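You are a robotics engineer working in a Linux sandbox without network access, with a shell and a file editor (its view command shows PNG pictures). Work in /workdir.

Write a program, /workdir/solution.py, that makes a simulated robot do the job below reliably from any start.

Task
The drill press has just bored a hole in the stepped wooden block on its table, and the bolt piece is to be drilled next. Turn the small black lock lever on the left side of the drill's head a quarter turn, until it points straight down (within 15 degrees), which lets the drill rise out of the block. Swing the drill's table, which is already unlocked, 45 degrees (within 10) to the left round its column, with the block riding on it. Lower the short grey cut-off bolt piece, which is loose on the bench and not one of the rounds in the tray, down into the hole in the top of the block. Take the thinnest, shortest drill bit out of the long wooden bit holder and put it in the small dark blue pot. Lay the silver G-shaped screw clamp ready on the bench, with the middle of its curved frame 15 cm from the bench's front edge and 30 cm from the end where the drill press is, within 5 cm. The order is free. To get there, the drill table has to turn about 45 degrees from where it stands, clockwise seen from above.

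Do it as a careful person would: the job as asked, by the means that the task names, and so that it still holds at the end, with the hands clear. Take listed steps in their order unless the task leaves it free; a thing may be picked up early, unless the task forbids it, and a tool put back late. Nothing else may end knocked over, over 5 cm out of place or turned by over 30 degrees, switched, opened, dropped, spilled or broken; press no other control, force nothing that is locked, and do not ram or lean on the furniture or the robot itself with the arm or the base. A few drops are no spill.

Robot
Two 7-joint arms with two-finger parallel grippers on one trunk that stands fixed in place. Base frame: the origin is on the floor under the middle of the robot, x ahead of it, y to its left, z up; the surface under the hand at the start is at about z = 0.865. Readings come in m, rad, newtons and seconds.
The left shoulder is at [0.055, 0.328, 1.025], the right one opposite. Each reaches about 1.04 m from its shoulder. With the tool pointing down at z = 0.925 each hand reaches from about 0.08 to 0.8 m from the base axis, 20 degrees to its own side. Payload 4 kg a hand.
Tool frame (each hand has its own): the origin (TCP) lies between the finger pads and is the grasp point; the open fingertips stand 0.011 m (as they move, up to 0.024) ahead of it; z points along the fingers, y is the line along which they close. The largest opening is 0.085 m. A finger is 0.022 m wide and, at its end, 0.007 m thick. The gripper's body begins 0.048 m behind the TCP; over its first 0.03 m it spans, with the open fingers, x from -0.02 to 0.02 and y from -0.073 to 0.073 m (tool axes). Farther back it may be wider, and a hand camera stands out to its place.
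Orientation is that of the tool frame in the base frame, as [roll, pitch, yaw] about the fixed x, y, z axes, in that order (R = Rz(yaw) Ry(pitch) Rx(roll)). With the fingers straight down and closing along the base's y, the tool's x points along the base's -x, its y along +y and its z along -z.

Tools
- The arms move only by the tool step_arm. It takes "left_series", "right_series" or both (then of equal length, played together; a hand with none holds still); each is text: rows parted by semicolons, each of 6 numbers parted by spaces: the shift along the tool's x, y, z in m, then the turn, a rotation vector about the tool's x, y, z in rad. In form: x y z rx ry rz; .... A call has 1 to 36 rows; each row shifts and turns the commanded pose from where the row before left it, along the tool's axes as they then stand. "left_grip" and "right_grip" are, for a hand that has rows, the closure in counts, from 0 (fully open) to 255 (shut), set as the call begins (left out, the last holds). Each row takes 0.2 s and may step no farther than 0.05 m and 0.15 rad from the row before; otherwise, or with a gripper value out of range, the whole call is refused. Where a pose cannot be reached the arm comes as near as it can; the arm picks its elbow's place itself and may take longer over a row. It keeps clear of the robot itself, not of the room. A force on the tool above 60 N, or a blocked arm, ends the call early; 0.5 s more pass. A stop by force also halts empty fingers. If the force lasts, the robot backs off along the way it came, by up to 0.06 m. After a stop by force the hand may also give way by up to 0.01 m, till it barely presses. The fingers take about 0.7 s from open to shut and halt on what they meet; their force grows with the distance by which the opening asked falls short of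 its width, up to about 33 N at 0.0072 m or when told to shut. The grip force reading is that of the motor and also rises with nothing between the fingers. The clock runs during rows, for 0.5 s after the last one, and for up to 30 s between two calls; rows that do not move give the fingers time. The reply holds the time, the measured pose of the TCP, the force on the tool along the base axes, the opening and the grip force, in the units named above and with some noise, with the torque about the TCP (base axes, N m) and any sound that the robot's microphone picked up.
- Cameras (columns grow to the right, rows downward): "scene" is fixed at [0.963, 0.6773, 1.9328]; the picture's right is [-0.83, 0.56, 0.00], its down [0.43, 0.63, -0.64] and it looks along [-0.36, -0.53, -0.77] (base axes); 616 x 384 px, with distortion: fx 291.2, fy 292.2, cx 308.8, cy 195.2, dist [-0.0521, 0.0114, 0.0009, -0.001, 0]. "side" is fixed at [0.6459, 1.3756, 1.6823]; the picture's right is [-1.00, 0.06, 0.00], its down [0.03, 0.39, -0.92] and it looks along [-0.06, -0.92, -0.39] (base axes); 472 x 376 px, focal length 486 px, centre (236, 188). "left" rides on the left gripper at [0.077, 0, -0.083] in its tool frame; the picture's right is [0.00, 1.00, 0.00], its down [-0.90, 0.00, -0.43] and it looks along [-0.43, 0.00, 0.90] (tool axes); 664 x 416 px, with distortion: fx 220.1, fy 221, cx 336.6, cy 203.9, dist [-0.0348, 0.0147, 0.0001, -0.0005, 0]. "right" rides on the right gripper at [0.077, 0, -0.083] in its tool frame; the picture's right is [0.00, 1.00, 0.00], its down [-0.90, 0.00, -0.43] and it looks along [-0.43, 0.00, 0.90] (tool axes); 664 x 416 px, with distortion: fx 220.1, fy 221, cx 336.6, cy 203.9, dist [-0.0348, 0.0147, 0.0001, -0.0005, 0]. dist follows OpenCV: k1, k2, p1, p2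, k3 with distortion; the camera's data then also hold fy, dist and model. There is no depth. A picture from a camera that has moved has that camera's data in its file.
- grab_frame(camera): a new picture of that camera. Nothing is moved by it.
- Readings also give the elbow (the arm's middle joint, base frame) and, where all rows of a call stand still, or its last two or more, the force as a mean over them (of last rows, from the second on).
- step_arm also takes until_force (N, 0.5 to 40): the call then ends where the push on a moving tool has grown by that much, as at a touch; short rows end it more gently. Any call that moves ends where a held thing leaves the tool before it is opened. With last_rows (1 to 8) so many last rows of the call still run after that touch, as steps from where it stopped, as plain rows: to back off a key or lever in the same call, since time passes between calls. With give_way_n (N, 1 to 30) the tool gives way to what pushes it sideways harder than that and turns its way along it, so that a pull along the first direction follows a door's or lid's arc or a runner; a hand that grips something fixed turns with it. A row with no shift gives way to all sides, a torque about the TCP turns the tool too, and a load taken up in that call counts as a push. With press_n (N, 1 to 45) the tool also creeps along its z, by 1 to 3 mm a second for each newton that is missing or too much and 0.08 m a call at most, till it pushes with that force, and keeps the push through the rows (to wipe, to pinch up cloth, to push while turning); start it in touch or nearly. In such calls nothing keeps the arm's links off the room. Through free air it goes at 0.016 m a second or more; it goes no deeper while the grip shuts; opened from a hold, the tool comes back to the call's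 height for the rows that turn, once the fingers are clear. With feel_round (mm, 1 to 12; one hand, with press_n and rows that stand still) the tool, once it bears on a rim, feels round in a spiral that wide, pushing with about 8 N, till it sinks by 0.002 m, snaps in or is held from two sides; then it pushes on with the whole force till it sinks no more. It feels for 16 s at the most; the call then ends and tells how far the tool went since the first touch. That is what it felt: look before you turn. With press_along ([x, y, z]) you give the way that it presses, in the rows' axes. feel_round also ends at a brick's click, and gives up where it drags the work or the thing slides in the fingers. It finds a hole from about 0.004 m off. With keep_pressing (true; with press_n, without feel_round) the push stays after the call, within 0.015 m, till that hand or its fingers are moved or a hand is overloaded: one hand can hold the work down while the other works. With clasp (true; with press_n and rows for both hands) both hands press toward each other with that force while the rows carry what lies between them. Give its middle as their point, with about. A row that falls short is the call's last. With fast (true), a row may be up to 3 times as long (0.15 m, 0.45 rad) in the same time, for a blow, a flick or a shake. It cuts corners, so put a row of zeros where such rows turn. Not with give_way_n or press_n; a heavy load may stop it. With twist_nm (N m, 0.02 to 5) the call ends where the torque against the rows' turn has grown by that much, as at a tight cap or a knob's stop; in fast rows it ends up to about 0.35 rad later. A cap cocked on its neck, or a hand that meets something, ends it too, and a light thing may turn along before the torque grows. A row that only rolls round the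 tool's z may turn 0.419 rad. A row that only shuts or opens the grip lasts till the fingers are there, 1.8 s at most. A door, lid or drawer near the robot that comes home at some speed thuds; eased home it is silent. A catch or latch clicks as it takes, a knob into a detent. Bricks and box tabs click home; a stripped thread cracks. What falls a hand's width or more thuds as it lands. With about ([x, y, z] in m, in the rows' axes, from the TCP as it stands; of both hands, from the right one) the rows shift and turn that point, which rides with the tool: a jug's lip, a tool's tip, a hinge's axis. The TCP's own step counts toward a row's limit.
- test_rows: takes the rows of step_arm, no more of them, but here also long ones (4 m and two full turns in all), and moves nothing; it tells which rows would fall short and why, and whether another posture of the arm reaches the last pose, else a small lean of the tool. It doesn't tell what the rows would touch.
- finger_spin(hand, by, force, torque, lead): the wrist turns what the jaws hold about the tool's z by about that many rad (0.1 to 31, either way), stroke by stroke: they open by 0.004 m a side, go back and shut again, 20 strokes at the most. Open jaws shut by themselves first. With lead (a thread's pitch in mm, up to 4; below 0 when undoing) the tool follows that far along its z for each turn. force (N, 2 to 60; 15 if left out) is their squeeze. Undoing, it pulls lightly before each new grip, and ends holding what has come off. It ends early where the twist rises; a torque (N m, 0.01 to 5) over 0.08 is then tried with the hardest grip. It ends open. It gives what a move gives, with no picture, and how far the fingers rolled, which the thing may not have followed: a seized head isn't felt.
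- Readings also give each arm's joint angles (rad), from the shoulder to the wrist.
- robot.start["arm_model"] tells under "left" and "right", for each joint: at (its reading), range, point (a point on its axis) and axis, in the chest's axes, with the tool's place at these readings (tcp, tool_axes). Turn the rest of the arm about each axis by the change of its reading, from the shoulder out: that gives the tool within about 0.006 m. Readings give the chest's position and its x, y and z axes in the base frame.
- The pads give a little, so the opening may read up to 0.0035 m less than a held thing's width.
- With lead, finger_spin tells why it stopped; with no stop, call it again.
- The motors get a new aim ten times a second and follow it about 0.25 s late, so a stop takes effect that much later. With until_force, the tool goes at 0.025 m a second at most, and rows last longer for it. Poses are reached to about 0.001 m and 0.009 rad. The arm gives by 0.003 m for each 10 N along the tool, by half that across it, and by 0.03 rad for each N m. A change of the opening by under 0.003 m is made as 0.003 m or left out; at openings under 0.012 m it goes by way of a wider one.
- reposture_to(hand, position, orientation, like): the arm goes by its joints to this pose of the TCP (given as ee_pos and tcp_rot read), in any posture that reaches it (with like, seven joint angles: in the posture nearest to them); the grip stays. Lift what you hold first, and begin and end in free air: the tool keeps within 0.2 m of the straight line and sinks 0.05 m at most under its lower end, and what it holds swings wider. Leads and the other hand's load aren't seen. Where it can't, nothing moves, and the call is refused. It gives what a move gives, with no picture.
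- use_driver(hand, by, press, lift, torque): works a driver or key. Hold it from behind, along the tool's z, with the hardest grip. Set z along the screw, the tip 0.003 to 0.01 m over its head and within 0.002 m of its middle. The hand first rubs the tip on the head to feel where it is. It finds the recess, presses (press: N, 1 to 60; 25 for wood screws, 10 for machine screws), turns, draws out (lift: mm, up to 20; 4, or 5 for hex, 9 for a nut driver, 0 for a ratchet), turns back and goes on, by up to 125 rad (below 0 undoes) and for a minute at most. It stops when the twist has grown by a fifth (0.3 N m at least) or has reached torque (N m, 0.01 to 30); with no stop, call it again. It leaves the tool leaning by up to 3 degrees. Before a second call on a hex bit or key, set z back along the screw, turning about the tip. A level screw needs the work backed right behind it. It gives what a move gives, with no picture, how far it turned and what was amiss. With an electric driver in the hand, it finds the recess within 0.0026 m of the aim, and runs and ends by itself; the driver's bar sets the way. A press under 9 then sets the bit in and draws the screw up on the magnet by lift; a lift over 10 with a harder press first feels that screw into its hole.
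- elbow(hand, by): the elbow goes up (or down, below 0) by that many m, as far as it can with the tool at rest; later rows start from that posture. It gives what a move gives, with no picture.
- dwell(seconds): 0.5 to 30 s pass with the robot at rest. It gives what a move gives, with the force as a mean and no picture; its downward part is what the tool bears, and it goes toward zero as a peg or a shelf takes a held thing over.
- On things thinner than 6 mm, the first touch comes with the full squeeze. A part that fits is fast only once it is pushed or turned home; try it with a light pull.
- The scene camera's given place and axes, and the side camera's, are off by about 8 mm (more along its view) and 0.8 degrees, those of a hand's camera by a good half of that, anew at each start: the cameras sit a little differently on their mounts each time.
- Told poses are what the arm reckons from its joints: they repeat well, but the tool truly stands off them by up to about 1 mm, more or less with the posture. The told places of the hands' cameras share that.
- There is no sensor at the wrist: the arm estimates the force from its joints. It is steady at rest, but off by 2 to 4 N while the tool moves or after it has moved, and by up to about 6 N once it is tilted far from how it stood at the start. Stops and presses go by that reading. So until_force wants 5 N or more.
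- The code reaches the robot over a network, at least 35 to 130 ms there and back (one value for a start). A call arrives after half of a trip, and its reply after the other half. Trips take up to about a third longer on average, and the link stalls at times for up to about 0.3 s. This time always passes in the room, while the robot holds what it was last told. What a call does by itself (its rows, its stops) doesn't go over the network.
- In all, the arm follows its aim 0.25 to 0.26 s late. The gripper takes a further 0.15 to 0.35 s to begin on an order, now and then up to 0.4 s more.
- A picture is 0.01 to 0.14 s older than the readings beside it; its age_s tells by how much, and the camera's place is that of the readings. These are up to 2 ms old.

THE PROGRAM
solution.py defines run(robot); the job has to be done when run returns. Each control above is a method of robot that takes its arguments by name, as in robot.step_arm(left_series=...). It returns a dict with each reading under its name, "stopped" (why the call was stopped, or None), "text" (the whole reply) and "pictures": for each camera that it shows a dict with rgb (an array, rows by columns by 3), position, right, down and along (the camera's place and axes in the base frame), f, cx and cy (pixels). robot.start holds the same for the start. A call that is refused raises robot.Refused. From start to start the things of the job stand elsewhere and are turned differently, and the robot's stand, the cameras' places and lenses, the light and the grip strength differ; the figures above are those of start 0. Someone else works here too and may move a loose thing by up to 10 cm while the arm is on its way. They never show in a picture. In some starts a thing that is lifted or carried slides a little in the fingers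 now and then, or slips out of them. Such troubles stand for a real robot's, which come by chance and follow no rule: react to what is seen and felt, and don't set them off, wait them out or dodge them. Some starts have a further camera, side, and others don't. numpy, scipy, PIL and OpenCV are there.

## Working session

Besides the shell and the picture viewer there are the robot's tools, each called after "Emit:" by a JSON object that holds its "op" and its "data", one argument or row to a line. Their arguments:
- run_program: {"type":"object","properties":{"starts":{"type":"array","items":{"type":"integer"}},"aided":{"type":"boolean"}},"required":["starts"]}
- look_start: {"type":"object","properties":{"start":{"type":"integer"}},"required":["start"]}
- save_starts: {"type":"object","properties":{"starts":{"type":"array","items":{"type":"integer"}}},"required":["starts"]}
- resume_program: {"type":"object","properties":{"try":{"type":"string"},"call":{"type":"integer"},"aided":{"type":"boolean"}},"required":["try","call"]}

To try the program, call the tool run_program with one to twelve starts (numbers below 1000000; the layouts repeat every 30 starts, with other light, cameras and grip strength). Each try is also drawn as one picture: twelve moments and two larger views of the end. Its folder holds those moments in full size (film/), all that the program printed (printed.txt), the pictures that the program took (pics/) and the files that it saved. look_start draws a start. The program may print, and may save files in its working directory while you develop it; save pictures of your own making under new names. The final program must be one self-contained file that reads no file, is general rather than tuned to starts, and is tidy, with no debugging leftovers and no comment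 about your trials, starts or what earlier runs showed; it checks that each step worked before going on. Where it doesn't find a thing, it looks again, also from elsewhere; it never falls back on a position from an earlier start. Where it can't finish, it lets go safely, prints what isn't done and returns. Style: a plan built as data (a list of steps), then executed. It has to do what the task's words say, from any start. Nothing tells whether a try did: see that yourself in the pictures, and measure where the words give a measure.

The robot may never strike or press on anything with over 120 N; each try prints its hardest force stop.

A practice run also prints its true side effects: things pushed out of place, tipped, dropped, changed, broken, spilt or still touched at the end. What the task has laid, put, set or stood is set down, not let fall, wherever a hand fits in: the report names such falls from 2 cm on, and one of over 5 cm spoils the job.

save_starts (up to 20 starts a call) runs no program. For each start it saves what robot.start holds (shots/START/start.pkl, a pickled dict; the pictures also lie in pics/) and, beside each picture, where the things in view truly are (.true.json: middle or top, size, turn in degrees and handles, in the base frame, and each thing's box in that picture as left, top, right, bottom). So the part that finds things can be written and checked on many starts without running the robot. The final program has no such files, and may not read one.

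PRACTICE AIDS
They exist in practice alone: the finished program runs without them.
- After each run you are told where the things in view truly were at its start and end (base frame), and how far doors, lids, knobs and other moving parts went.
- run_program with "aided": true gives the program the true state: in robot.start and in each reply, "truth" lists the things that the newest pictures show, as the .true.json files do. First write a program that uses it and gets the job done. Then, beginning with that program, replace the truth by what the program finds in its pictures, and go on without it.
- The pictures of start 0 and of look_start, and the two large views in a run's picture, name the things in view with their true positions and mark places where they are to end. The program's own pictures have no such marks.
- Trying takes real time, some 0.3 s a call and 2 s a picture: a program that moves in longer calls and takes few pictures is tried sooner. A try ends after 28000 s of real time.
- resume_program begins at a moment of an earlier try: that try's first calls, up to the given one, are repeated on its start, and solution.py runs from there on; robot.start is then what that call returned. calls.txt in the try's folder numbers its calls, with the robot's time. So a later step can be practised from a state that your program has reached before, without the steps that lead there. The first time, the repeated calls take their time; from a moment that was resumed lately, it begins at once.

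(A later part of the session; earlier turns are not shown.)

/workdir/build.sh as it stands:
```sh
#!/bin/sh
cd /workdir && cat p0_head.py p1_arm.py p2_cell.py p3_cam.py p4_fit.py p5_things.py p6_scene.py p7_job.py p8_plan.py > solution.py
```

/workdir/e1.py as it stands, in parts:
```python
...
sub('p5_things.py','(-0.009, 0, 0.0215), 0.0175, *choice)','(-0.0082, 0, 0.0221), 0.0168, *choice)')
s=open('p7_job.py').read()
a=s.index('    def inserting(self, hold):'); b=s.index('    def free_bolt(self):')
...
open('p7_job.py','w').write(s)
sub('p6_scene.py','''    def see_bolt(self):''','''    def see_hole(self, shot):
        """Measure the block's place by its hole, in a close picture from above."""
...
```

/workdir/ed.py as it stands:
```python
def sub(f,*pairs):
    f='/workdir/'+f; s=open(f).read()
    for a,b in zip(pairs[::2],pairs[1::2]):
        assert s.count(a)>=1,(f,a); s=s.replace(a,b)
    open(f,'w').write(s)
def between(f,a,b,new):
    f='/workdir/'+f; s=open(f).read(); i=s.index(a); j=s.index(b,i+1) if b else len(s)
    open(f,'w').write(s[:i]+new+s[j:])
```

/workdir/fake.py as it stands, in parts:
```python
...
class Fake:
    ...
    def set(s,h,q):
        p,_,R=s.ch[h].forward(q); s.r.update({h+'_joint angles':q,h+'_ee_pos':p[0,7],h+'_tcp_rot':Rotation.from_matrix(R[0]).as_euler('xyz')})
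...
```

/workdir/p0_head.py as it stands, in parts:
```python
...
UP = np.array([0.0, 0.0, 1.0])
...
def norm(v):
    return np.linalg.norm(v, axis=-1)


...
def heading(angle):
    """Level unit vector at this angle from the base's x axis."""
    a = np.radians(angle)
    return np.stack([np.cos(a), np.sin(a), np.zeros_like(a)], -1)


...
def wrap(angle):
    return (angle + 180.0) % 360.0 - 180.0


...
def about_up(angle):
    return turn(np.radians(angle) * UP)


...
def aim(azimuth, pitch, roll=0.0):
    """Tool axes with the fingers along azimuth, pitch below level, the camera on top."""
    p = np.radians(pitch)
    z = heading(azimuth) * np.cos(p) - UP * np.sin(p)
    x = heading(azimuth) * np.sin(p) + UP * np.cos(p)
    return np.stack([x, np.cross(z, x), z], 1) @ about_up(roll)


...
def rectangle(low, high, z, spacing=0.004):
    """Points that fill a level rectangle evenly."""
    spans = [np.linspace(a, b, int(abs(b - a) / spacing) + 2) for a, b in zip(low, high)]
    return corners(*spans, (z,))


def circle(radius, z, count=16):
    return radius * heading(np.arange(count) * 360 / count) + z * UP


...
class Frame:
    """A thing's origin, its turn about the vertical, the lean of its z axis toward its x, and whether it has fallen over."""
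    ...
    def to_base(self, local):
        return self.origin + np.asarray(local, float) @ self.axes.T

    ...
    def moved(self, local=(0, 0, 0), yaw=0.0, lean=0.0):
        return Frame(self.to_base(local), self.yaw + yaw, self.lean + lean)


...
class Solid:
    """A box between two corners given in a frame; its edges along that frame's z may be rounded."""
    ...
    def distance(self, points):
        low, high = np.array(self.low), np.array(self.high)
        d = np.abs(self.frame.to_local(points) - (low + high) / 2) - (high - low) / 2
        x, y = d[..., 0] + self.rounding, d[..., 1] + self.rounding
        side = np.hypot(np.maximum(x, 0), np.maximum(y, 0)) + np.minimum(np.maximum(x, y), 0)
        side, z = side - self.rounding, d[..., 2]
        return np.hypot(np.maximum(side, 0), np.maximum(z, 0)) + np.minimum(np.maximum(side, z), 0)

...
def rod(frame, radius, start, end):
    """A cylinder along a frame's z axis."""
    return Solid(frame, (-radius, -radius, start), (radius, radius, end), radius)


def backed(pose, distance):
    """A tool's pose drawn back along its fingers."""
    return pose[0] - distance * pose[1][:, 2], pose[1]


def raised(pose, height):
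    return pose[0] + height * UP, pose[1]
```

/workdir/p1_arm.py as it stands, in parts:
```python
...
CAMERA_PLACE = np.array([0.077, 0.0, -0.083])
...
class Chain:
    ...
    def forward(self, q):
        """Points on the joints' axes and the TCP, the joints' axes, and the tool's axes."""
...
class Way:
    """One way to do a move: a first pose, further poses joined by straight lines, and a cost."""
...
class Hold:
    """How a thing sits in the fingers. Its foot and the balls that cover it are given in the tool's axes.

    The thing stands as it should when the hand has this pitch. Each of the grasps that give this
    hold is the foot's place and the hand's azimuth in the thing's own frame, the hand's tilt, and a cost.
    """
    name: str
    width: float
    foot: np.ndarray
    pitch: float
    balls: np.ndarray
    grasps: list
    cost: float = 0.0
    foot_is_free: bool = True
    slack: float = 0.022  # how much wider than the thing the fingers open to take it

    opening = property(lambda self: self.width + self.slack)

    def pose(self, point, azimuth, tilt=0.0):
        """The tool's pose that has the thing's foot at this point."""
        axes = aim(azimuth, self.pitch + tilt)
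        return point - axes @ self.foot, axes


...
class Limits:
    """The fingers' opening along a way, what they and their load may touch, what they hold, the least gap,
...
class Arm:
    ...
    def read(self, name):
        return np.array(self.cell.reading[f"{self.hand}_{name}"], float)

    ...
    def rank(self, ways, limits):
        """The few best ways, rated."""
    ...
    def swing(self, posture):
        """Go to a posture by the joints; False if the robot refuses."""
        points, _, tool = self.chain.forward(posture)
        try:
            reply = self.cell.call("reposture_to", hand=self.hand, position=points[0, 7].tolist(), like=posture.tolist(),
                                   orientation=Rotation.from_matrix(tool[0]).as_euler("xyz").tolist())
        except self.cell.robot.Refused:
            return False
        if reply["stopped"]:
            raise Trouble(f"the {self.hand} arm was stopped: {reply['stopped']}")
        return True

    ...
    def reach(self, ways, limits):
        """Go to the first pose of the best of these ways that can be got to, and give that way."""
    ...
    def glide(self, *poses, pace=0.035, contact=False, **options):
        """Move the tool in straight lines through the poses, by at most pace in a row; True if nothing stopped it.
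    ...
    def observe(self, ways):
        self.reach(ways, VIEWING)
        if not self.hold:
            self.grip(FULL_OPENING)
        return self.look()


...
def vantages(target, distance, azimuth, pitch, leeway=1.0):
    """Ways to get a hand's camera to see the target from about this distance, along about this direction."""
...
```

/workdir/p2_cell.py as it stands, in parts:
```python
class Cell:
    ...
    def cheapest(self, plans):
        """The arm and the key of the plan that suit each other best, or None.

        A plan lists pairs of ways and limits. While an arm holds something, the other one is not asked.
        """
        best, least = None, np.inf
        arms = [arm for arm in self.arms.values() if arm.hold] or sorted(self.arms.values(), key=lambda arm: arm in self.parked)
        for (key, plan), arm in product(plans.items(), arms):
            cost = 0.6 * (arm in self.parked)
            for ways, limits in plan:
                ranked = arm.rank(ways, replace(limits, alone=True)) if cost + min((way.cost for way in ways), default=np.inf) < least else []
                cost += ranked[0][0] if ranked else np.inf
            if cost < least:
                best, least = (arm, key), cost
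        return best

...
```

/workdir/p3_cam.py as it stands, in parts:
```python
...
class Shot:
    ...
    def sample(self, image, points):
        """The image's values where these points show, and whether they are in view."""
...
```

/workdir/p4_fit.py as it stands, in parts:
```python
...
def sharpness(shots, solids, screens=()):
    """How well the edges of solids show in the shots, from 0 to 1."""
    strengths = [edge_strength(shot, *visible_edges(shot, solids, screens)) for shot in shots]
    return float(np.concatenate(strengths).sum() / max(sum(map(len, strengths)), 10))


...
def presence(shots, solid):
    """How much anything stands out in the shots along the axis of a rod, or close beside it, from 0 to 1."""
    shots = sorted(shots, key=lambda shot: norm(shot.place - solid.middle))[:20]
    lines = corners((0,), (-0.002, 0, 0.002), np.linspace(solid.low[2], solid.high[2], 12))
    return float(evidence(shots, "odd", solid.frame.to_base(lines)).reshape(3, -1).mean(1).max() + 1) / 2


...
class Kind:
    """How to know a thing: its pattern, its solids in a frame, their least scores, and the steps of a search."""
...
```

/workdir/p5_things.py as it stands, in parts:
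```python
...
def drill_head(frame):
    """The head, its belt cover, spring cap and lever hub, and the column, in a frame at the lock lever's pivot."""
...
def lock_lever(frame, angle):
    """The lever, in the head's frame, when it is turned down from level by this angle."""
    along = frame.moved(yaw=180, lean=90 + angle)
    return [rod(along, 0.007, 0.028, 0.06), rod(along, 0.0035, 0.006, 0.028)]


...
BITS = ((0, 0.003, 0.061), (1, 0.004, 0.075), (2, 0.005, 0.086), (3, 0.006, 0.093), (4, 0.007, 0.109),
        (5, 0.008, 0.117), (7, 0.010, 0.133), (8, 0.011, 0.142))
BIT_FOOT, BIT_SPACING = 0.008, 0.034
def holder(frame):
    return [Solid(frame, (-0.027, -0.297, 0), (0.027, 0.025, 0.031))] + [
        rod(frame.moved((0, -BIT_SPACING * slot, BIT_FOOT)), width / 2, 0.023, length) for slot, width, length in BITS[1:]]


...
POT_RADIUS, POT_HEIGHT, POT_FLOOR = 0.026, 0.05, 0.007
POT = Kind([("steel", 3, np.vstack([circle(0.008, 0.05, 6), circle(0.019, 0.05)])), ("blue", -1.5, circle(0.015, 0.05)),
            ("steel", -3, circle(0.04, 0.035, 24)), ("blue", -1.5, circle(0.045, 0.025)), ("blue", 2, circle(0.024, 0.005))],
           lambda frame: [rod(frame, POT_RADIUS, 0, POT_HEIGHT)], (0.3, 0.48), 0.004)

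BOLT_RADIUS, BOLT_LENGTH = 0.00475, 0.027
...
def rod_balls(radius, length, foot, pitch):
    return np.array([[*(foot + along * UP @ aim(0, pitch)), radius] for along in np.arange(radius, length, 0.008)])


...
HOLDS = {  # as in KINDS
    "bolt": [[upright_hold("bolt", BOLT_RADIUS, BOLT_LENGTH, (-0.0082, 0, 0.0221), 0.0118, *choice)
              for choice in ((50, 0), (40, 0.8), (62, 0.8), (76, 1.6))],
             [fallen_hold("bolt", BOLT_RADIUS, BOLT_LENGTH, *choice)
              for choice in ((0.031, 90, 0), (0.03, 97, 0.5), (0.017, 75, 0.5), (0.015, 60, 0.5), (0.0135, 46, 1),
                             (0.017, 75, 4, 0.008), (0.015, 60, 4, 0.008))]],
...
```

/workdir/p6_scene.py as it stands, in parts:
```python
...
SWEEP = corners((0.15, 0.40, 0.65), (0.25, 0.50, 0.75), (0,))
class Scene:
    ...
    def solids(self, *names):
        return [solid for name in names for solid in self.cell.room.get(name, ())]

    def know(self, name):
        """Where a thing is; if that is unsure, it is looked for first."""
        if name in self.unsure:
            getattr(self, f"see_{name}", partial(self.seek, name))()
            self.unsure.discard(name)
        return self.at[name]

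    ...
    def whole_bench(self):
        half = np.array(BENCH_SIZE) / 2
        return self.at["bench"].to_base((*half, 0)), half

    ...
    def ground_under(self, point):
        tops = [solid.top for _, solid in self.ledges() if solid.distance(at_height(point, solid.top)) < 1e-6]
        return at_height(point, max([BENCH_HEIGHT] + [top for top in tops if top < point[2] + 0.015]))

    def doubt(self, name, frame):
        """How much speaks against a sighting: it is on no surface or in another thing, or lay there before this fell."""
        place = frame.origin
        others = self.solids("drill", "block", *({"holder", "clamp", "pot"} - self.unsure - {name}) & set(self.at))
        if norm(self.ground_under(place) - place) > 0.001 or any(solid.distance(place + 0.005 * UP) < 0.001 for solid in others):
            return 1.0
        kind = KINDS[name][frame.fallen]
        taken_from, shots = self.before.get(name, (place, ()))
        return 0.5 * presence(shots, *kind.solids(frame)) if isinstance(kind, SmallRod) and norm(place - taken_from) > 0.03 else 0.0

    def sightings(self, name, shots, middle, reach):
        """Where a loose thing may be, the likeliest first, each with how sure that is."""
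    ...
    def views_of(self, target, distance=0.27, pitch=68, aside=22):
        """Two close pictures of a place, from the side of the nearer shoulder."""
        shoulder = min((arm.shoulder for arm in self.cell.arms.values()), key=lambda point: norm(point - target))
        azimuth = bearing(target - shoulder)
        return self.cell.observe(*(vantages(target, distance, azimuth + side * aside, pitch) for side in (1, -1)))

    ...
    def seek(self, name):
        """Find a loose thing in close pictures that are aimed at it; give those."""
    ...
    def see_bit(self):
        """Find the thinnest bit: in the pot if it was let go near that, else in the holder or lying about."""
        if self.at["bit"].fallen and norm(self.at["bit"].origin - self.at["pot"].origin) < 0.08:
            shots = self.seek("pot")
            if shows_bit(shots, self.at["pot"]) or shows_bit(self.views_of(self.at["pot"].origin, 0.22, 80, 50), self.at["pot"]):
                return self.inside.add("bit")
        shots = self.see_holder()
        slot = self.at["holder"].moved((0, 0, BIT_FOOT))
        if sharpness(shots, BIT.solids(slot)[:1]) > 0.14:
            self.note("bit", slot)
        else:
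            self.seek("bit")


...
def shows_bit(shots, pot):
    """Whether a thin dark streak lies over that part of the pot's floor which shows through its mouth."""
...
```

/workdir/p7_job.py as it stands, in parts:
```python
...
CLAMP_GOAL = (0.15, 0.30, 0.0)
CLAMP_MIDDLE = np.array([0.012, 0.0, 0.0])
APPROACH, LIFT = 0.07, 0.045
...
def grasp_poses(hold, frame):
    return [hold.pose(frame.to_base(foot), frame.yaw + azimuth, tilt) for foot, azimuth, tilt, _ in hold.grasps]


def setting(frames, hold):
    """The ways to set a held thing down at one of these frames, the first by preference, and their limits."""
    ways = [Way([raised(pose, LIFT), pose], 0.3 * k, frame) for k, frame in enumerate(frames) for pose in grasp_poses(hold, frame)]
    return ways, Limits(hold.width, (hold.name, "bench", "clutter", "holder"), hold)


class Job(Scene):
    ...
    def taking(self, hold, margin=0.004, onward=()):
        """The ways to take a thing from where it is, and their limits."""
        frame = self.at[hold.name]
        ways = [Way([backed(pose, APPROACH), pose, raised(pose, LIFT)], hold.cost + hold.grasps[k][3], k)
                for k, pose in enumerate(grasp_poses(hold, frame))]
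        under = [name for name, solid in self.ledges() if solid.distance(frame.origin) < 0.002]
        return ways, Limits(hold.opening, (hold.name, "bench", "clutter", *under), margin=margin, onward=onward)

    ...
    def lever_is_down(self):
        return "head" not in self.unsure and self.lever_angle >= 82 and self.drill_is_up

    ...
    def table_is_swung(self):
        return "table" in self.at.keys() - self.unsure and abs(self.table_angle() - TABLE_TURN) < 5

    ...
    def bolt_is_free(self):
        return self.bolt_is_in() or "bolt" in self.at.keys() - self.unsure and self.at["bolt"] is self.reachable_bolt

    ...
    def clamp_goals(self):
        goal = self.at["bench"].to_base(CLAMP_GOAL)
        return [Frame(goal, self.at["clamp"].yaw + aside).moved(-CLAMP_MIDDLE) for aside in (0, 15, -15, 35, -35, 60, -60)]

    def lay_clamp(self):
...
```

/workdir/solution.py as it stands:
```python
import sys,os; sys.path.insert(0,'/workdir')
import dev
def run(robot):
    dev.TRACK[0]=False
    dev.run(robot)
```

```bash
cd /workdir && cp old/c10/p5_things.py p5_things.py && python3 - <<'E'
from ed import *
sub('p1_arm.py','''    slack: float = 0.022  # how much wider than the thing the fingers open to take it

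    opening = property(lambda self: self.width + self.slack)
''','''
    opening = property(lambda self: self.width + 0.022)  # of the fingers, as they come to take the thing
''')
sub('p2_cell.py','''                ranked = arm.rank(ways, replace(limits, alone=True)) if cost + min((way.cost for way in ways), default=np.inf) < least else []
''','''                may_win = any(cost + way.cost < least for way in ways)
                ranked = arm.rank(ways, replace(limits, alone=True)) if may_win else []
''')
sub('p6_scene.py','''        return 0.5 * presence(shots, *kind.solids(frame)) if isinstance(kind, SmallRod) and norm(place - taken_from) > 0.03 else 0.0
''','''        has_moved = isinstance(kind, SmallRod) and norm(place - taken_from) > 0.03
        return 0.5 * presence(shots, *kind.solids(frame)) if has_moved else 0.0
''')
sub('p7_job.py','''    ways = [Way([raised(pose, LIFT), pose], 0.3 * k, frame) for k, frame in enumerate(frames) for pose in grasp_poses(hold, frame)]
''','''    ways = [Way([raised(pose, LIFT), pose], 0.3 * k, frame)
            for k, frame in enumerate(frames) for pose in grasp_poses(hold, frame)]
''')
E
awk 'length>125{print FILENAME": "FNR": "length}' p?_*.py; sed -n 75,205p p0_head.py; python3 -m pyflakes --version 2>/dev/null; cat fake.py | head -60
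```

```text
p2_cell.py: 46: 128
p5_things.py: 46: 129
p5_things.py: 164: 134
p5_things.py: 184: 128
p6_scene.py: 95: 129
p6_scene.py: 130: 127
p6_scene.py: 276: 129
p7_job.py: 50: 129
p7_job.py: 349: 126

def aim(azimuth, pitch, roll=0.0):
    """Tool axes with the fingers along azimuth, pitch below level, the camera on top."""
    p = np.radians(pitch)
    z = heading(azimuth) * np.cos(p) - UP * np.sin(p)
    x = heading(azimuth) * np.sin(p) + UP * np.cos(p)
    return np.stack([x, np.cross(z, x), z], 1) @ about_up(roll)


def corners(*spans):
    """All points that take one value from each span."""
    return np.array(list(product(*spans)), float)


def lattice(low, high, spacing, z):
    """Points on the level z, as an array with x along its rows' index and y along its columns'."""
    x, y = np.meshgrid(np.arange(low[0], high[0], spacing), np.arange(low[1], high[1], spacing), indexing="ij")
    return np.stack([x, y, np.full_like(x, z)], -1)


def rectangle(low, high, z, spacing=0.004):
    """Points that fill a level rectangle evenly."""
    spans = [np.linspace(a, b, int(abs(b - a) / spacing) + 2) for a, b in zip(low, high)]
    return corners(*spans, (z,))


def circle(radius, z, count=16):
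    return radius * heading(np.arange(count) * 360 / count) + z * UP


def disc(radius, z, spacing):
    points = rectangle((-radius, -radius), (radius, radius), z, spacing)
    return points[norm(points[:, :2]) <= radius]


def border(x, y, z, spacing):
    """Points along a level rectangle's sides, which are this far from its middle."""
    return stroke([(x, y), (-x, y), (-x, -y), (x, -y), (x, y)], z, spacing)


def stroke(path, z, spacing=0.004):
    """Points along a level line through the (x, y) corners of a path."""
    path = np.c_[path, np.full(len(path), z)]
    return np.vstack([np.linspace(a, b, int(norm(b - a) / spacing) + 1, endpoint=False) for a, b in zip(path, path[1:])])


@dataclass
class Frame:
    """A thing's origin, its turn about the vertical, the lean of its z axis toward its x, and whether it has fallen over."""
    origin: np.ndarray
    yaw: float = 0.0
    lean: float = 0.0
    fallen: bool = False

    @cached_property
    def axes(self):
        return about_up(self.yaw) @ turn([0, np.radians(self.lean), 0])

    def to_base(self, local):
        return self.origin + np.asarray(local, float) @ self.axes.T

    def to_local(self, point):
        return (np.asarray(point, float) - self.origin) @ self.axes

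    def moved(self, local=(0, 0, 0), yaw=0.0, lean=0.0):
        return Frame(self.to_base(local), self.yaw + yaw, self.lean + lean)


@dataclass
class Solid:
    """A box between two corners given in a frame; its edges along that frame's z may be rounded."""
    frame: Frame
    low: tuple
    high: tuple
    rounding: float = 0.0

    middle = property(lambda self: self.frame.to_base(np.add(self.low, self.high) / 2))
    top = property(lambda self: self.frame.to_base(self.high)[2])

    def distance(self, points):
        low, high = np.array(self.low), np.array(self.high)
        d = np.abs(self.frame.to_local(points) - (low + high) / 2) - (high - low) / 2
        x, y = d[..., 0] + self.rounding, d[..., 1] + self.rounding
        side = np.hypot(np.maximum(x, 0), np.maximum(y, 0)) + np.minimum(np.maximum(x, y), 0)
        side, z = side - self.rounding, d[..., 2]
        return np.hypot(np.maximum(side, 0), np.maximum(z, 0)) + np.minimum(np.maximum(side, z), 0)

    def outline(self, eye):
        """Points on the edges that face the eye, and the edges' directions there."""
        low, high, eye = np.array(self.low), np.array(self.high), self.frame.to_local(eye)
        spacing = np.clip(np.sort(high - low)[2] / 24, 0.0015, 0.008)
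        (x0, y0), (x1, y1) = low[:2] + self.rounding, high[:2] - self.rounding
        hubs = np.array([[x1, y1, 0], [x0, y1, 0], [x0, y0, 0], [x1, y0, 0]])
        rim, angles = [], []
        for k, hub in enumerate(hubs):
            arc = 90 * k + np.linspace(0, 90, 7 if self.rounding else 2)
            side = np.linspace(hub, hubs[(k + 1) % 4], int(norm(hub - hubs[(k + 1) % 4]) / spacing) + 2)[1:-1]
            rim += [hub] * len(arc) + list(side)
            angles += list(arc) + [90 * k + 90] * len(side)
        normals = heading(np.array(angles))
        rim = np.array(rim) + self.rounding * normals
        facing = ((eye - rim) * normals).sum(1) > 0
        upright = facing != np.roll(facing, -1)
        if not self.rounding:
            upright |= facing & (np.diff(angles, append=360) > 0)
        share = np.clip(norm(rim - np.roll(rim, 1, 0)) / spacing, 0, 1)
        thinned = np.diff(np.floor(np.cumsum(share)), prepend=0) > 0
        points, directions = [], []
        for z, open_to_eye in ((low[2], eye[2] < low[2]), (high[2], eye[2] > high[2])):
            shown = thinned & (facing | open_to_eye)
            points.append(rim[shown] + z * UP)
            directions.append(np.cross(UP, normals[shown]))
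        for z in np.arange(low[2] + spacing / 2, high[2], spacing):
            points.append((rim + np.roll(rim, -1, 0))[upright] / 2 + z * UP)
            directions.append(np.tile(UP, (upright.sum(), 1)))
        return self.frame.to_base(np.vstack(points)), np.vstack(directions) @ self.frame.axes.T


def rod(frame, radius, start, end):
    """A cylinder along a frame's z axis."""
    return Solid(frame, (-radius, -radius, start), (radius, radius, end), radius)


def backed(pose, distance):
    """A tool's pose drawn back along its fingers."""
    return pose[0] - distance * pose[1][:, 2], pose[1]


def raised(pose, height):
    return pose[0] + height * UP, pose[1]
"""kinematic dry run of the plan"""
import sys,dev,dv,tr,os
from dev import *
class Fake:
    class Refused(Exception): pass
    def __init__(s,n):
        s.start=tr.start(n); s.r={k:v for k,v in s.start.items() if k not in('pictures','arm_model','truth')}; s.ch={h:Chain(s.start,h) for h in HANDS}
        s.width=0; s.rows=0; s.swings=0; s.job=None; s.gap=[]
        for h in HANDS: s.set(h,np.array(s.r[h+'_joint angles']))
    def set(s,h,q):
        p,_,R=s.ch[h].forward(q); s.r.update({h+'_joint angles':q,h+'_ee_pos':p[0,7],h+'_tcp_rot':Rotation.from_matrix(R[0]).as_euler('xyz')})
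    def out(s): return dict(s.r,stopped=None)
    def dwell(s,seconds): return s.out()
    def reposture_to(s,hand,position,like,orientation): s.swings+=1; s.set(hand,np.array(like)); s.r['t']+=4; return s.out()
    def step_arm(s,**a):
        h='left' if 'left_series' in a else 'right'; ch=s.ch[h]; q=np.array(s.r[h+'_joint angles'])[None]; p,_,R=ch.forward(q); p,R=p[0,7],R[0]
        for row in a[h+'_series'].split(';'):
            v=np.array(row.split(),float); assert norm(v[:3])<=0.05 and norm(v[3:])<=0.15
            p=p+R@v[:3]; R=R@turn(v[3:]); q,_=ch.solve(p[None],R[None],q,6); s.r['t']+=0.2
        s.set(h,q[0]); s.r['t']+=0.7
        if h+'_grip' in a: s.r[h+'_grip_width']=max(0.085*(1-a[h+'_grip']/255),s.width if a[h+'_grip']==255 else 0)
        return s.out()
def dry(n,moved=None):
    T=tr.truth(n); rob=Fake(n); sh=shift_of(n); B=Frame(np.array([0.2,-0.38,0.865])+sh)
    true={k:Frame(at_height(T[NAMES[k]]['centre'],0.865),T[NAMES[k]]['yaw']+90 if k=='clamp' else 0) for k in('bolt','pot','clamp')}
    for k,d in (moved or {}).items(): true[k]=Frame(B.to_base([d[0],d[1],0]),true[k].yaw+(d[2] if len(d)>2 else 0))
    true['holder']=B.moved((0.71,0.816,0),HY); true['drill']=B.moved((0.581,0.08,0))
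    LOGF[0]='/tmp/fake%d.txt'%n; open(LOGF[0],'w').close()
    Arm.look=lambda self:None
    def find_bench(j):
        j.at['bench']=B; j.cell.room.update(bench_room(B),head=[Solid(B,(0.32,-0.1,0),(0.9,0.25,1))],holder=[Solid(B,(0.6,0.4,0),(0.9,1.0,0.15))])
    Scene.find_bench=find_bench
    dv.fit=lambda shots,frame,*a,**k:(1.0,frame)
    dv.evidence=lambda shots,l,p:np.ones(p.shape[:-1])
    DRILL.candidates=lambda *a:[(1,true['drill'])]
    Scene.sightings=lambda j,name,*a:[(1,j.at[name] if name in j.at and name!='holder' else true[name])]
    Kind.recheck=lambda k,shot,f:f
    def sharp(shots,solids,screens=()):
        fr=sys._getframe(1); j=rob.job; f=solids[0].frame
        if fr.f_code.co_name=='see_bit': return 0 if j.at['bit'].fallen else 1
        if len(solids)==5: return -abs(f.yaw-5)
        if len(solids)==2: return -abs(f.lean-90-j.lever_angle)
        return -abs(f.yaw-j.at['table'].yaw)
    dv.sharpness=sharp; dv.is_over_pot=dv.shows_bit=dv.shows_bolt=lambda *a:True
    dv.collar_height=lambda *a:-0.057 if rob.job.lever_angle>80 else -0.09
    job=rob.job=Job(rob)
    def grip(self,o,g=GRIP):
        f=sys._getframe(1); rob.width={'turn_lever':0.0147,'pick':f.f_locals.get('hold') and f.f_locals['hold'].width}.get(f.f_code.co_name,0); return g(self,o)
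    Arm.grip=grip
    def glide(self,*poses,f=GLIDE,**k):
        if k.get('until_force')==6 and sys._getframe(1).f_code.co_name=='hook_bolt': f(self,raised(poses[0],0.014),**k); return False
        return f(self,*poses,**k)
    Arm.glide=glide
    def lg(arm,*gap,f=job.let_go):
        if arm.hold.name=='bit': job.zz='%.3f %s q4 %.2f'%(arm.foot[2]-0.872,azp(arm.axes),arm.q[3])
        f(arm,*gap)
    job.let_go=lg
    t=time.process_time(); undone=execute(dv.plan(job),job.recover)
    L=open(LOGF[0]).read().split('\n')
    print(n,moved or '','undone',undone,'t %.0f cpu %.0f calls %d swings %d'%(rob.r['t'],time.process_time()-t,CN[0],rob.swings),[l.split('best_hold ')[1].split(' cpu')[0].replace("'",'').replace(' ','') for l in L if 'best_hold' in l],'foot',getattr(job,'zz',None),flush=True); CN[0]=0
```

```bash
cd /workdir && awk 'length>120{print FILENAME":"FNR": "$0}' p?_*.py; grep -n "wrap(\|roll" p?_*.py | grep -v np.roll
```

```text
p0_head.py:118:     return np.vstack([np.linspace(a, b, int(norm(b - a) / spacing) + 1, endpoint=False) for a, b in zip(path, path[1:])])
p0_head.py:123:     """A thing's origin, its turn about the vertical, the lean of its z axis toward its x, and whether it has fallen over."""
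p1_arm.py:325:             reply = self.cell.call("reposture_to", hand=self.hand, position=points[0, 7].tolist(), like=posture.tolist(),
p1_arm.py:432:         ways.append(Way([(camera - axes @ CAMERA_PLACE, axes)], 4 * abs(scale - 1) + abs(aside) / 30 + abs(steeper) / 14))
p2_cell.py:29:             arm.reach([Way([(arm.shoulder + out * heading(arm.side * swing) + 0.15 * UP, aim(arm.side * azimuth, pitch))])
p2_cell.py:46:         arms = [arm for arm in self.arms.values() if arm.hold] or sorted(self.arms.values(), key=lambda arm: arm in self.parked)
p3_cam.py:212:         usable &= cv2.blur((seen & steep & (shot.sample(shot.wood, points)[0] > 0.3)).astype(np.float32), (45, 45)) > 0.96
p3_cam.py:218:     alike = np.array([cv2.matchTemplate(cv2.getRectSubPix(images[0], (29, 29), a), cv2.getRectSubPix(images[1], (29, 29), b),
p5_things.py:45:     return [Solid(frame, (-0.062, -0.105, -0.007), (0, -0.028, 0.09)), Solid(frame, (0.095, 0, 0.11), (0.125, 0.03, 0.145)),
p5_things.py:46:             Solid(frame, (-0.085, -0.195, -0.13), (0.18, -0.105, 0.19)), rod(frame.moved((0.272, -0.063, 0)), 0.06, -0.08, 0.09),
p5_things.py:66: HOLE = [("dark_spots", 1, np.vstack([circle(0.0015, 0, 6), circle(0.0037, 0)])), ("dark_spots", -1, circle(0.0066, 0, 24))]
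p5_things.py:81:         rod(frame.moved((0, -BIT_SPACING * slot, BIT_FOOT)), width / 2, 0.023, length) for slot, width, length in BITS[1:]]
p5_things.py:85:                ("red", -2, stroke([(0.045, 0.04), (0.045, -0.312), (-0.045, -0.312), (-0.045, 0.04), (0.045, 0.04)], 0.015)),
p5_things.py:95:             ("steel", -3, circle(0.04, 0.035, 24)), ("blue", -1.5, circle(0.045, 0.025)), ("blue", 2, circle(0.024, 0.005))],
p5_things.py:117:     return [Solid(frame, (-0.048, -0.08, 0), (0.05, 0.08, 0.025), 0.015), Solid(frame, (-0.045, -0.16, 0), (-0.03, 0, 0.02)),
p5_things.py:126:                *(("odd", -0.3, rectangle((end * (half + 0.004), -radius / 2), (end * (half + 0.007), radius / 2), radius))
p5_things.py:163:                end + skew + 90 + 90 * side, 90 * side, abs(skew) / 15) for end in (0, 180) for skew in (0, 20, -20, 40, -40)]
p5_things.py:164:     return Hold(name, 2 * radius, foot, pitch - 90 * side, rod_balls(radius, length, foot, pitch - 90 * side), grasps, cost, side > 0)
p5_things.py:184:              for choice in ((0.064, 90, 0), (0.057, 97, 1), (0.054, 112, 6), (0.032, 75, 0), (0.031, 60, 0.5), (0.03, 46, 1))]],
p6_scene.py:92:         """How much speaks against a sighting: it is on no surface or in another thing, or lay there before this fell."""
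p6_scene.py:95:         if norm(self.ground_under(place) - place) > 0.001 or any(solid.distance(place + 0.005 * UP) < 0.001 for solid in others):
p6_scene.py:112:         return sorted(((surplus - self.doubt(name, frame), frame) for surplus, frame in found), key=lambda pair: -pair[0])
p6_scene.py:128:                 self.surveys = self.cell.observe(*(vantages(spot, 0.3, 0, 70) for spot in self.at["bench"].to_base(SWEEP)))
p6_scene.py:130:                 yield from [(frame.origin, 68, 22) for _, frame in self.sightings(name, self.surveys, *self.whole_bench())[:3]]
p6_scene.py:195:         self.lever_angle = max(range(-20, 101, 2), key=lambda a: sharpness(shots, lock_lever(head, a), drill_head(head)))
p6_scene.py:276:             if shows_bit(shots, self.at["pot"]) or shows_bit(self.views_of(self.at["pot"].origin, 0.22, 80, 50), self.at["pot"]):
p6_scene.py:300:     stray = [max(shot.sample(shot.odd, above)[0].mean(), shot.sample(shot.odd, around)[0].mean(0).max()) for shot in shots]
p7_job.py:50:         return self.cell.cheapest({hold: [self.taking(hold, margin), later(hold)] for hold in HOLDS[name][self.at[name].fallen]})
p7_job.py:60:         onward = [pose for _, way, _ in arm.rank(*later(hold))[:1] for pose in (arm.detours(way.poses[0])[3], *way.poses)]
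p7_job.py:134:         return backed((along.to_base((0, 0, 0.046)), np.stack([np.cross(closing, fingers), closing, fingers], 1)), 0.012)
p7_job.py:142:             ways.append(Way([backed(poses[0], 0.06), *poses, backed(poses[-1], 0.05)], (slant + abs(pitch)) / 25, grasp))
p7_job.py:253:         if arm.glide(raised(touch, -0.014), pace=0.002, contact=True, until_force=6) or arm.place[2] > touch[0][2] + 0.005:
p7_job.py:340:         return [Frame(goal, self.at["clamp"].yaw + aside).moved(-CLAMP_MIDDLE) for aside in (0, 15, -15, 35, -35, 60, -60)]
p7_job.py:349:         return "clamp" in self.at.keys() - self.unsure and norm(self.at["clamp"].origin - self.clamp_goals()[0].origin) < 0.02
p0_head.py:55:def wrap(angle):
p0_head.py:76:def aim(azimuth, pitch, roll=0.0):
p0_head.py:81:    return np.stack([x, np.cross(z, x), z], 1) @ about_up(roll)
```

```bash
cd /workdir && grep -ln "wrap(" *.py; python3 - <<'E'
from ed import *
sub('p0_head.py','''def wrap(angle):
    return (angle + 180.0) % 360.0 - 180.0


''','','def aim(azimuth, pitch, roll=0.0):','def aim(azimuth, pitch):',' z], 1) @ about_up(roll)',' z], 1)',
'''endpoint=False) for a, b in zip(path, path[1:])])''','''endpoint=False)
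                      for a, b in zip(path, path[1:])])''',
'''"""A thing's origin, its turn about the vertical, the lean of its z axis toward its x, and whether it has fallen over."""''',
'''"""A thing's origin, its turn about the vertical, the lean of its z toward its x, and whether it has fallen over."""''')
sub('p1_arm.py','''        points, _, tool = self.chain.forward(posture)
''','''        points, _, tool = self.chain.forward(posture)
        orientation = Rotation.from_matrix(tool[0]).as_euler("xyz")
''','''position=points[0, 7].tolist(), like=posture.tolist(),
                                   orientation=Rotation.from_matrix(tool[0]).as_euler("xyz").tolist())''',
'''position=points[0, 7].tolist(),
                                   orientation=orientation.tolist(), like=posture.tolist())''',
'''        ways.append(Way([(camera - axes @ CAMERA_PLACE, axes)], 4 * abs(scale - 1) + abs(aside) / 30 + abs(steeper) / 14))
''','''        cost = 4 * abs(scale - 1) + abs(aside) / 30 + abs(steeper) / 14
        ways.append(Way([(camera - axes @ CAMERA_PLACE, axes)], cost))
''')
sub('p2_cell.py','''            arm.reach([Way([(arm.shoulder + out * heading(arm.side * swing) + 0.15 * UP, aim(arm.side * azimuth, pitch))])
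                       for out, swing, azimuth, pitch in product((0.45, 0.55), (45, 55), (-10, 20, 50), (45, 70))],
                      Limits(margin=0.03))
''','''            poses = [(arm.shoulder + out * heading(arm.side * swing) + 0.15 * UP, aim(arm.side * azimuth, pitch))
                     for out, swing, azimuth, pitch in product((0.45, 0.55), (45, 55), (-10, 20, 50), (45, 70))]
            arm.reach([Way([pose]) for pose in poses], Limits(margin=0.03))
''','''        arms = [arm for arm in self.arms.values() if arm.hold] or sorted(self.arms.values(), key=lambda arm: arm in self.parked)
''','''        arms = sorted(self.arms.values(), key=lambda arm: arm in self.parked)
        arms = [arm for arm in arms if arm.hold] or arms
''')
sub('p3_cam.py','''        usable &= cv2.blur((seen & steep & (shot.sample(shot.wood, points)[0] > 0.3)).astype(np.float32), (45, 45)) > 0.96
''','''        bare = shot.sample(shot.wood, points)[0] > 0.3
        usable &= cv2.blur((seen & steep & bare).astype(np.float32), (45, 45)) > 0.96
''','''    alike = np.array([cv2.matchTemplate(cv2.getRectSubPix(images[0], (29, 29), a), cv2.getRectSubPix(images[1], (29, 29), b),
                                        cv2.TM_CCOEFF_NORMED)[0, 0] for a, b in zip(spots, moved)]) > 0.7
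''','''    patches = [[cv2.getRectSubPix(image, (29, 29), spot) for spot in at] for image, at in zip(images, (spots, moved))]
    alike = np.array([cv2.matchTemplate(a, b, cv2.TM_CCOEFF_NORMED)[0, 0] for a, b in zip(*patches)]) > 0.7
''')
sub('p5_things.py','''(0, -0.028, 0.09)), Solid(frame, (0.095''','''(0, -0.028, 0.09)),
            Solid(frame, (0.095''','''(0.18, -0.105, 0.19)), rod(frame.moved((0.272''','''(0.18, -0.105, 0.19)),
            rod(frame.moved((0.272''','''circle(0.0037, 0)])), ("dark_spots", -1,''','''circle(0.0037, 0)])),
        ("dark_spots", -1,''','''    return [Solid(frame, (-0.027, -0.297, 0), (0.027, 0.025, 0.031))] + [
        rod(frame.moved((0, -BIT_SPACING * slot, BIT_FOOT)), width / 2, 0.023, length) for slot, width, length in BITS[1:]]
''','''    """The holder, and the bits that stay in it."""
    bits = [rod(frame.moved((0, -BIT_SPACING * slot, BIT_FOOT)), width / 2, 0.023, length)
            for slot, width, length in BITS[1:]]
    return [Solid(frame, (-0.027, -0.297, 0), (0.027, 0.025, 0.031)), *bits]
''','''(-0.045, -0.312), (-0.045, 0.04), (0.045, 0.04)], 0.015)),''','''(-0.045, -0.312), (-0.045, 0.04),
                                   (0.045, 0.04)], 0.015)),''',
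'''POT = Kind([("steel", 3, np.vstack([circle(0.008, 0.05, 6), circle(0.019, 0.05)])), ("blue", -1.5, circle(0.015, 0.05)),
            ("steel", -3, circle(0.04, 0.035, 24)), ("blue", -1.5, circle(0.045, 0.025)), ("blue", 2, circle(0.024, 0.005))],
''','''POT = Kind([("steel", 3, np.vstack([circle(0.008, 0.05, 6), circle(0.019, 0.05)])),
            ("blue", -1.5, circle(0.015, 0.05)), ("steel", -3, circle(0.04, 0.035, 24)),
            ("blue", -1.5, circle(0.045, 0.025)), ("blue", 2, circle(0.024, 0.005))],
''','''(0.05, 0.08, 0.025), 0.015), Solid(frame, (-0.045, -0.16, 0), (-0.03, 0, 0.02)),
            Solid(frame, (-0.078''','''(0.05, 0.08, 0.025), 0.015),
            Solid(frame, (-0.045, -0.16, 0), (-0.03, 0, 0.02)), Solid(frame, (-0.078''',
'''               *(("odd", -0.3, rectangle((end * (half + 0.004), -radius / 2), (end * (half + 0.007), radius / 2), radius))
                 for end in (1, -1))]
''','''               ("odd", -0.3, rectangle((half + 0.004, -radius / 2), (half + 0.007, radius / 2), radius)),
               ("odd", -0.3, rectangle((-half - 0.004, -radius / 2), (-half - 0.007, radius / 2), radius))]
''','''abs(skew) / 15) for end in (0, 180) for skew in (0, 20, -20, 40, -40)]
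    return Hold(name, 2 * radius, foot, pitch - 90 * side, rod_balls(radius, length, foot, pitch - 90 * side), grasps, cost, side > 0)
''','''abs(skew) / 15)
              for end, skew in product((0, 180), (0, 20, -20, 40, -40))]
    upright = pitch - 90 * side
    return Hold(name, 2 * radius, foot, upright, rod_balls(radius, length, foot, upright), grasps, cost, side > 0)
''','''(0.054, 112, 6), (0.032, 75, 0),''','''(0.054, 112, 6),
                            (0.032, 75, 0),''')
sub('p6_scene.py','''"""How much speaks against a sighting: it is on no surface or in another thing, or lay there before this fell."""''',
'''"""How much speaks against a sighting: it is on no surface, in another thing, or lay there before this fell."""''',
'''        if norm(self.ground_under(place) - place) > 0.001 or any(solid.distance(place + 0.005 * UP) < 0.001 for solid in others):
''','''        floats = norm(self.ground_under(place) - place) > 0.001
        if floats or any(solid.distance(place + 0.005 * UP) < 0.001 for solid in others):
''','''        return sorted(((surplus - self.doubt(name, frame), frame) for surplus, frame in found), key=lambda pair: -pair[0])
''','''        found = [(surplus - self.doubt(name, frame), frame) for surplus, frame in found]
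        return sorted(found, key=lambda pair: -pair[0])
''','''                self.surveys = self.cell.observe(*(vantages(spot, 0.3, 0, 70) for spot in self.at["bench"].to_base(SWEEP)))
''','''                spots = self.at["bench"].to_base(SWEEP)
                self.surveys = self.cell.observe(*(vantages(spot, 0.3, 0, 70) for spot in spots))
''','''                yield from [(frame.origin, 68, 22) for _, frame in self.sightings(name, self.surveys, *self.whole_bench())[:3]]
''','''                for _, frame in self.sightings(name, self.surveys, *self.whole_bench())[:3]:
                    yield frame.origin, 68, 22
''','''        self.lever_angle = max(range(-20, 101, 2), key=lambda a: sharpness(shots, lock_lever(head, a), drill_head(head)))
''','''        screens = drill_head(head)
        self.lever_angle = max(range(-20, 101, 2), key=lambda angle: sharpness(shots, lock_lever(head, angle), screens))
''','''            shots = self.seek("pot")
            if shows_bit(shots, self.at["pot"]) or shows_bit(self.views_of(self.at["pot"].origin, 0.22, 80, 50), self.at["pot"]):
''','''            shots, pot = self.seek("pot"), self.at["pot"]
            if shows_bit(shots, pot) or shows_bit(self.views_of(pot.origin, 0.22, 80, 50), pot):
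''','''.mean(0).max()) for shot in shots]''','''.mean(0).max())
             for shot in shots]''')
sub('p7_job.py','''        return self.cell.cheapest({hold: [self.taking(hold, margin), later(hold)] for hold in HOLDS[name][self.at[name].fallen]})
''','''        holds = HOLDS[name][self.at[name].fallen]
        return self.cell.cheapest({hold: [self.taking(hold, margin), later(hold)] for hold in holds})
''','''[:1] for pose in (arm.detours''','''[:1]
                  for pose in (arm.detours''',
'''        return backed((along.to_base((0, 0, 0.046)), np.stack([np.cross(closing, fingers), closing, fingers], 1)), 0.012)
''','''        axes = np.stack([np.cross(closing, fingers), closing, fingers], 1)
        return backed((along.to_base((0, 0, 0.046)), axes), 0.012)
''','''            ways.append(Way([backed(poses[0], 0.06), *poses, backed(poses[-1], 0.05)], (slant + abs(pitch)) / 25, grasp))
''','''            poses = [backed(poses[0], 0.06), *poses, backed(poses[-1], 0.05)]
            ways.append(Way(poses, (slant + abs(pitch)) / 25, grasp))
''','''        if arm.glide(raised(touch, -0.014), pace=0.002, contact=True, until_force=6) or arm.place[2] > touch[0][2] + 0.005:
''','''        met_nothing = arm.glide(raised(touch, -0.014), pace=0.002, contact=True, until_force=6)
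        if met_nothing or arm.place[2] > touch[0][2] + 0.005:
''','''        goal = self.at["bench"].to_base(CLAMP_GOAL)
        return [Frame(goal, self.at["clamp"].yaw + aside).moved(-CLAMP_MIDDLE) for aside in (0, 15, -15, 35, -35, 60, -60)]
''','''        goal, yaw = self.at["bench"].to_base(CLAMP_GOAL), self.at["clamp"].yaw
        return [Frame(goal, yaw + aside).moved(-CLAMP_MIDDLE) for aside in (0, 15, -15, 35, -35, 60, -60)]
''','''        return "clamp" in self.at.keys() - self.unsure and norm(self.at["clamp"].origin - self.clamp_goals()[0].origin) < 0.02
''','''        return self.is_known("clamp") and norm(self.at["clamp"].origin - self.clamp_goals()[0].origin) < 0.02
''','''return "table" in self.at.keys() - self.unsure and''','''return self.is_known("table") and''',
'''or "bolt" in self.at.keys() - self.unsure and''','''or self.is_known("bolt") and''',
'''return "head" not in self.unsure and self.lever_angle''','''return self.is_known("head") and self.lever_angle''')
sub('p6_scene.py','''    def know(self, name):''','''    def is_known(self, name):
        return name in self.at and name not in self.unsure

    def know(self, name):''')
E
awk 'length>120{print FILENAME":"FNR": "$0}' p?_*.py; cat dv.py | head -20; sed -n 60,80p fake.py
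```

```text
p0_head.py
t10.py
p5_things.py:125:             Solid(frame, (-0.045, -0.16, 0), (-0.03, 0, 0.02)), Solid(frame, (-0.078, -0.156, 0), (0.003, -0.144, 0.02))]
import json,pickle,sys,time,os,glob
import numpy as np
for f in sorted(glob.glob('/workdir/p[0-9]_*.py')): exec(compile(open(f).read(),f,'exec'))
np.set_printoptions(precision=4,suppress=True,linewidth=200)
from mont import mont
def load(run,cal='saved'):
    mounts={h:Mount() for h in HANDS}; out=[]
    with open(glob.glob(f'/workdir/runs/{run}*/shots.pkl')[0],'rb') as f:
        while True:
            try: r=pickle.load(f)
            except EOFError: break
            h,p,pl,ax,op=r[:5]
            s=Shot(p,mounts[h],(pl,ax),op,r[5] if len(r)>5 else ()); s.hand=h; out.append(s)
            if len(r)>5: s.truth,s.tag,s.err=r[6:9]
            if cal=='fit': mounts[h].add(s)
            else:
                if mounts[h].wood is None: mounts[h].wood=wood_tint(s)
                if len(r)>5: mounts[h].error=s.err
    return out
def bgr(s,k=1):
    print(n,moved or '','undone',undone,'t %.0f cpu %.0f calls %d swings %d'%(rob.r['t'],time.process_time()-t,CN[0],rob.swings),[l.split('best_hold ')[1].split(' cpu')[0].replace("'",'').replace(' ','') for l in L if 'best_hold' in l],'foot',getattr(job,'zz',None),flush=True); CN[0]=0
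GRIP=Arm.grip; GLIDE=Arm.glide; HY=0
if __name__=='__main__':
    import glob
    HY=float(os.environ.get('HY',0))
    for n in map(int,sys.argv[1:]): dry(n)
```

```bash
cd /workdir && python3 - <<'E'
from ed import *
sub('p5_things.py','''(-0.03, 0, 0.02)), Solid(frame, (-0.078''','''(-0.03, 0, 0.02)),
            Solid(frame, (-0.078''')
E
./build.sh && python3 - <<'E'
import ast,re,collections
src=open('solution.py').read(); t=ast.parse(src)
names=[]
for n in ast.walk(t):
    if isinstance(n,(ast.FunctionDef,ast.ClassDef)): names.append(n.name)
for n in t.body:
    if isinstance(n,ast.Assign):
        for x in ast.walk(n.targets[0]):
            if isinstance(x,ast.Name): names.append(x.id)
    if isinstance(n,(ast.Import,ast.ImportFrom)): names+= [a.asname or a.name for a in n.names]
print([n for n in set(names) if len(re.findall(r'\b%s\b'%n,src))<2])
E
timeout 500 python3 fake.py 8 12; wc -l solution.py
```

```text
['see_bolt', 'see_head', 'see_bit']
8  undone [] t 293 cpu 28 calls 144 swings 6 ['bolt(left,50,0)', 'bolt(left,50,0)', 'bit(left,42,0)', 'clamp(left,90,0.0)'] foot 0.007 az -67 p 42 q4 0.77
12  undone [] t 293 cpu 23 calls 145 swings 7 ['bolt(right,50,0)', 'bolt(right,50,0)', 'bit(left,42,0)', 'clamp(left,90,0.0)'] foot 0.007 az -58 p 42 q4 1.62
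2047 solution.py
```

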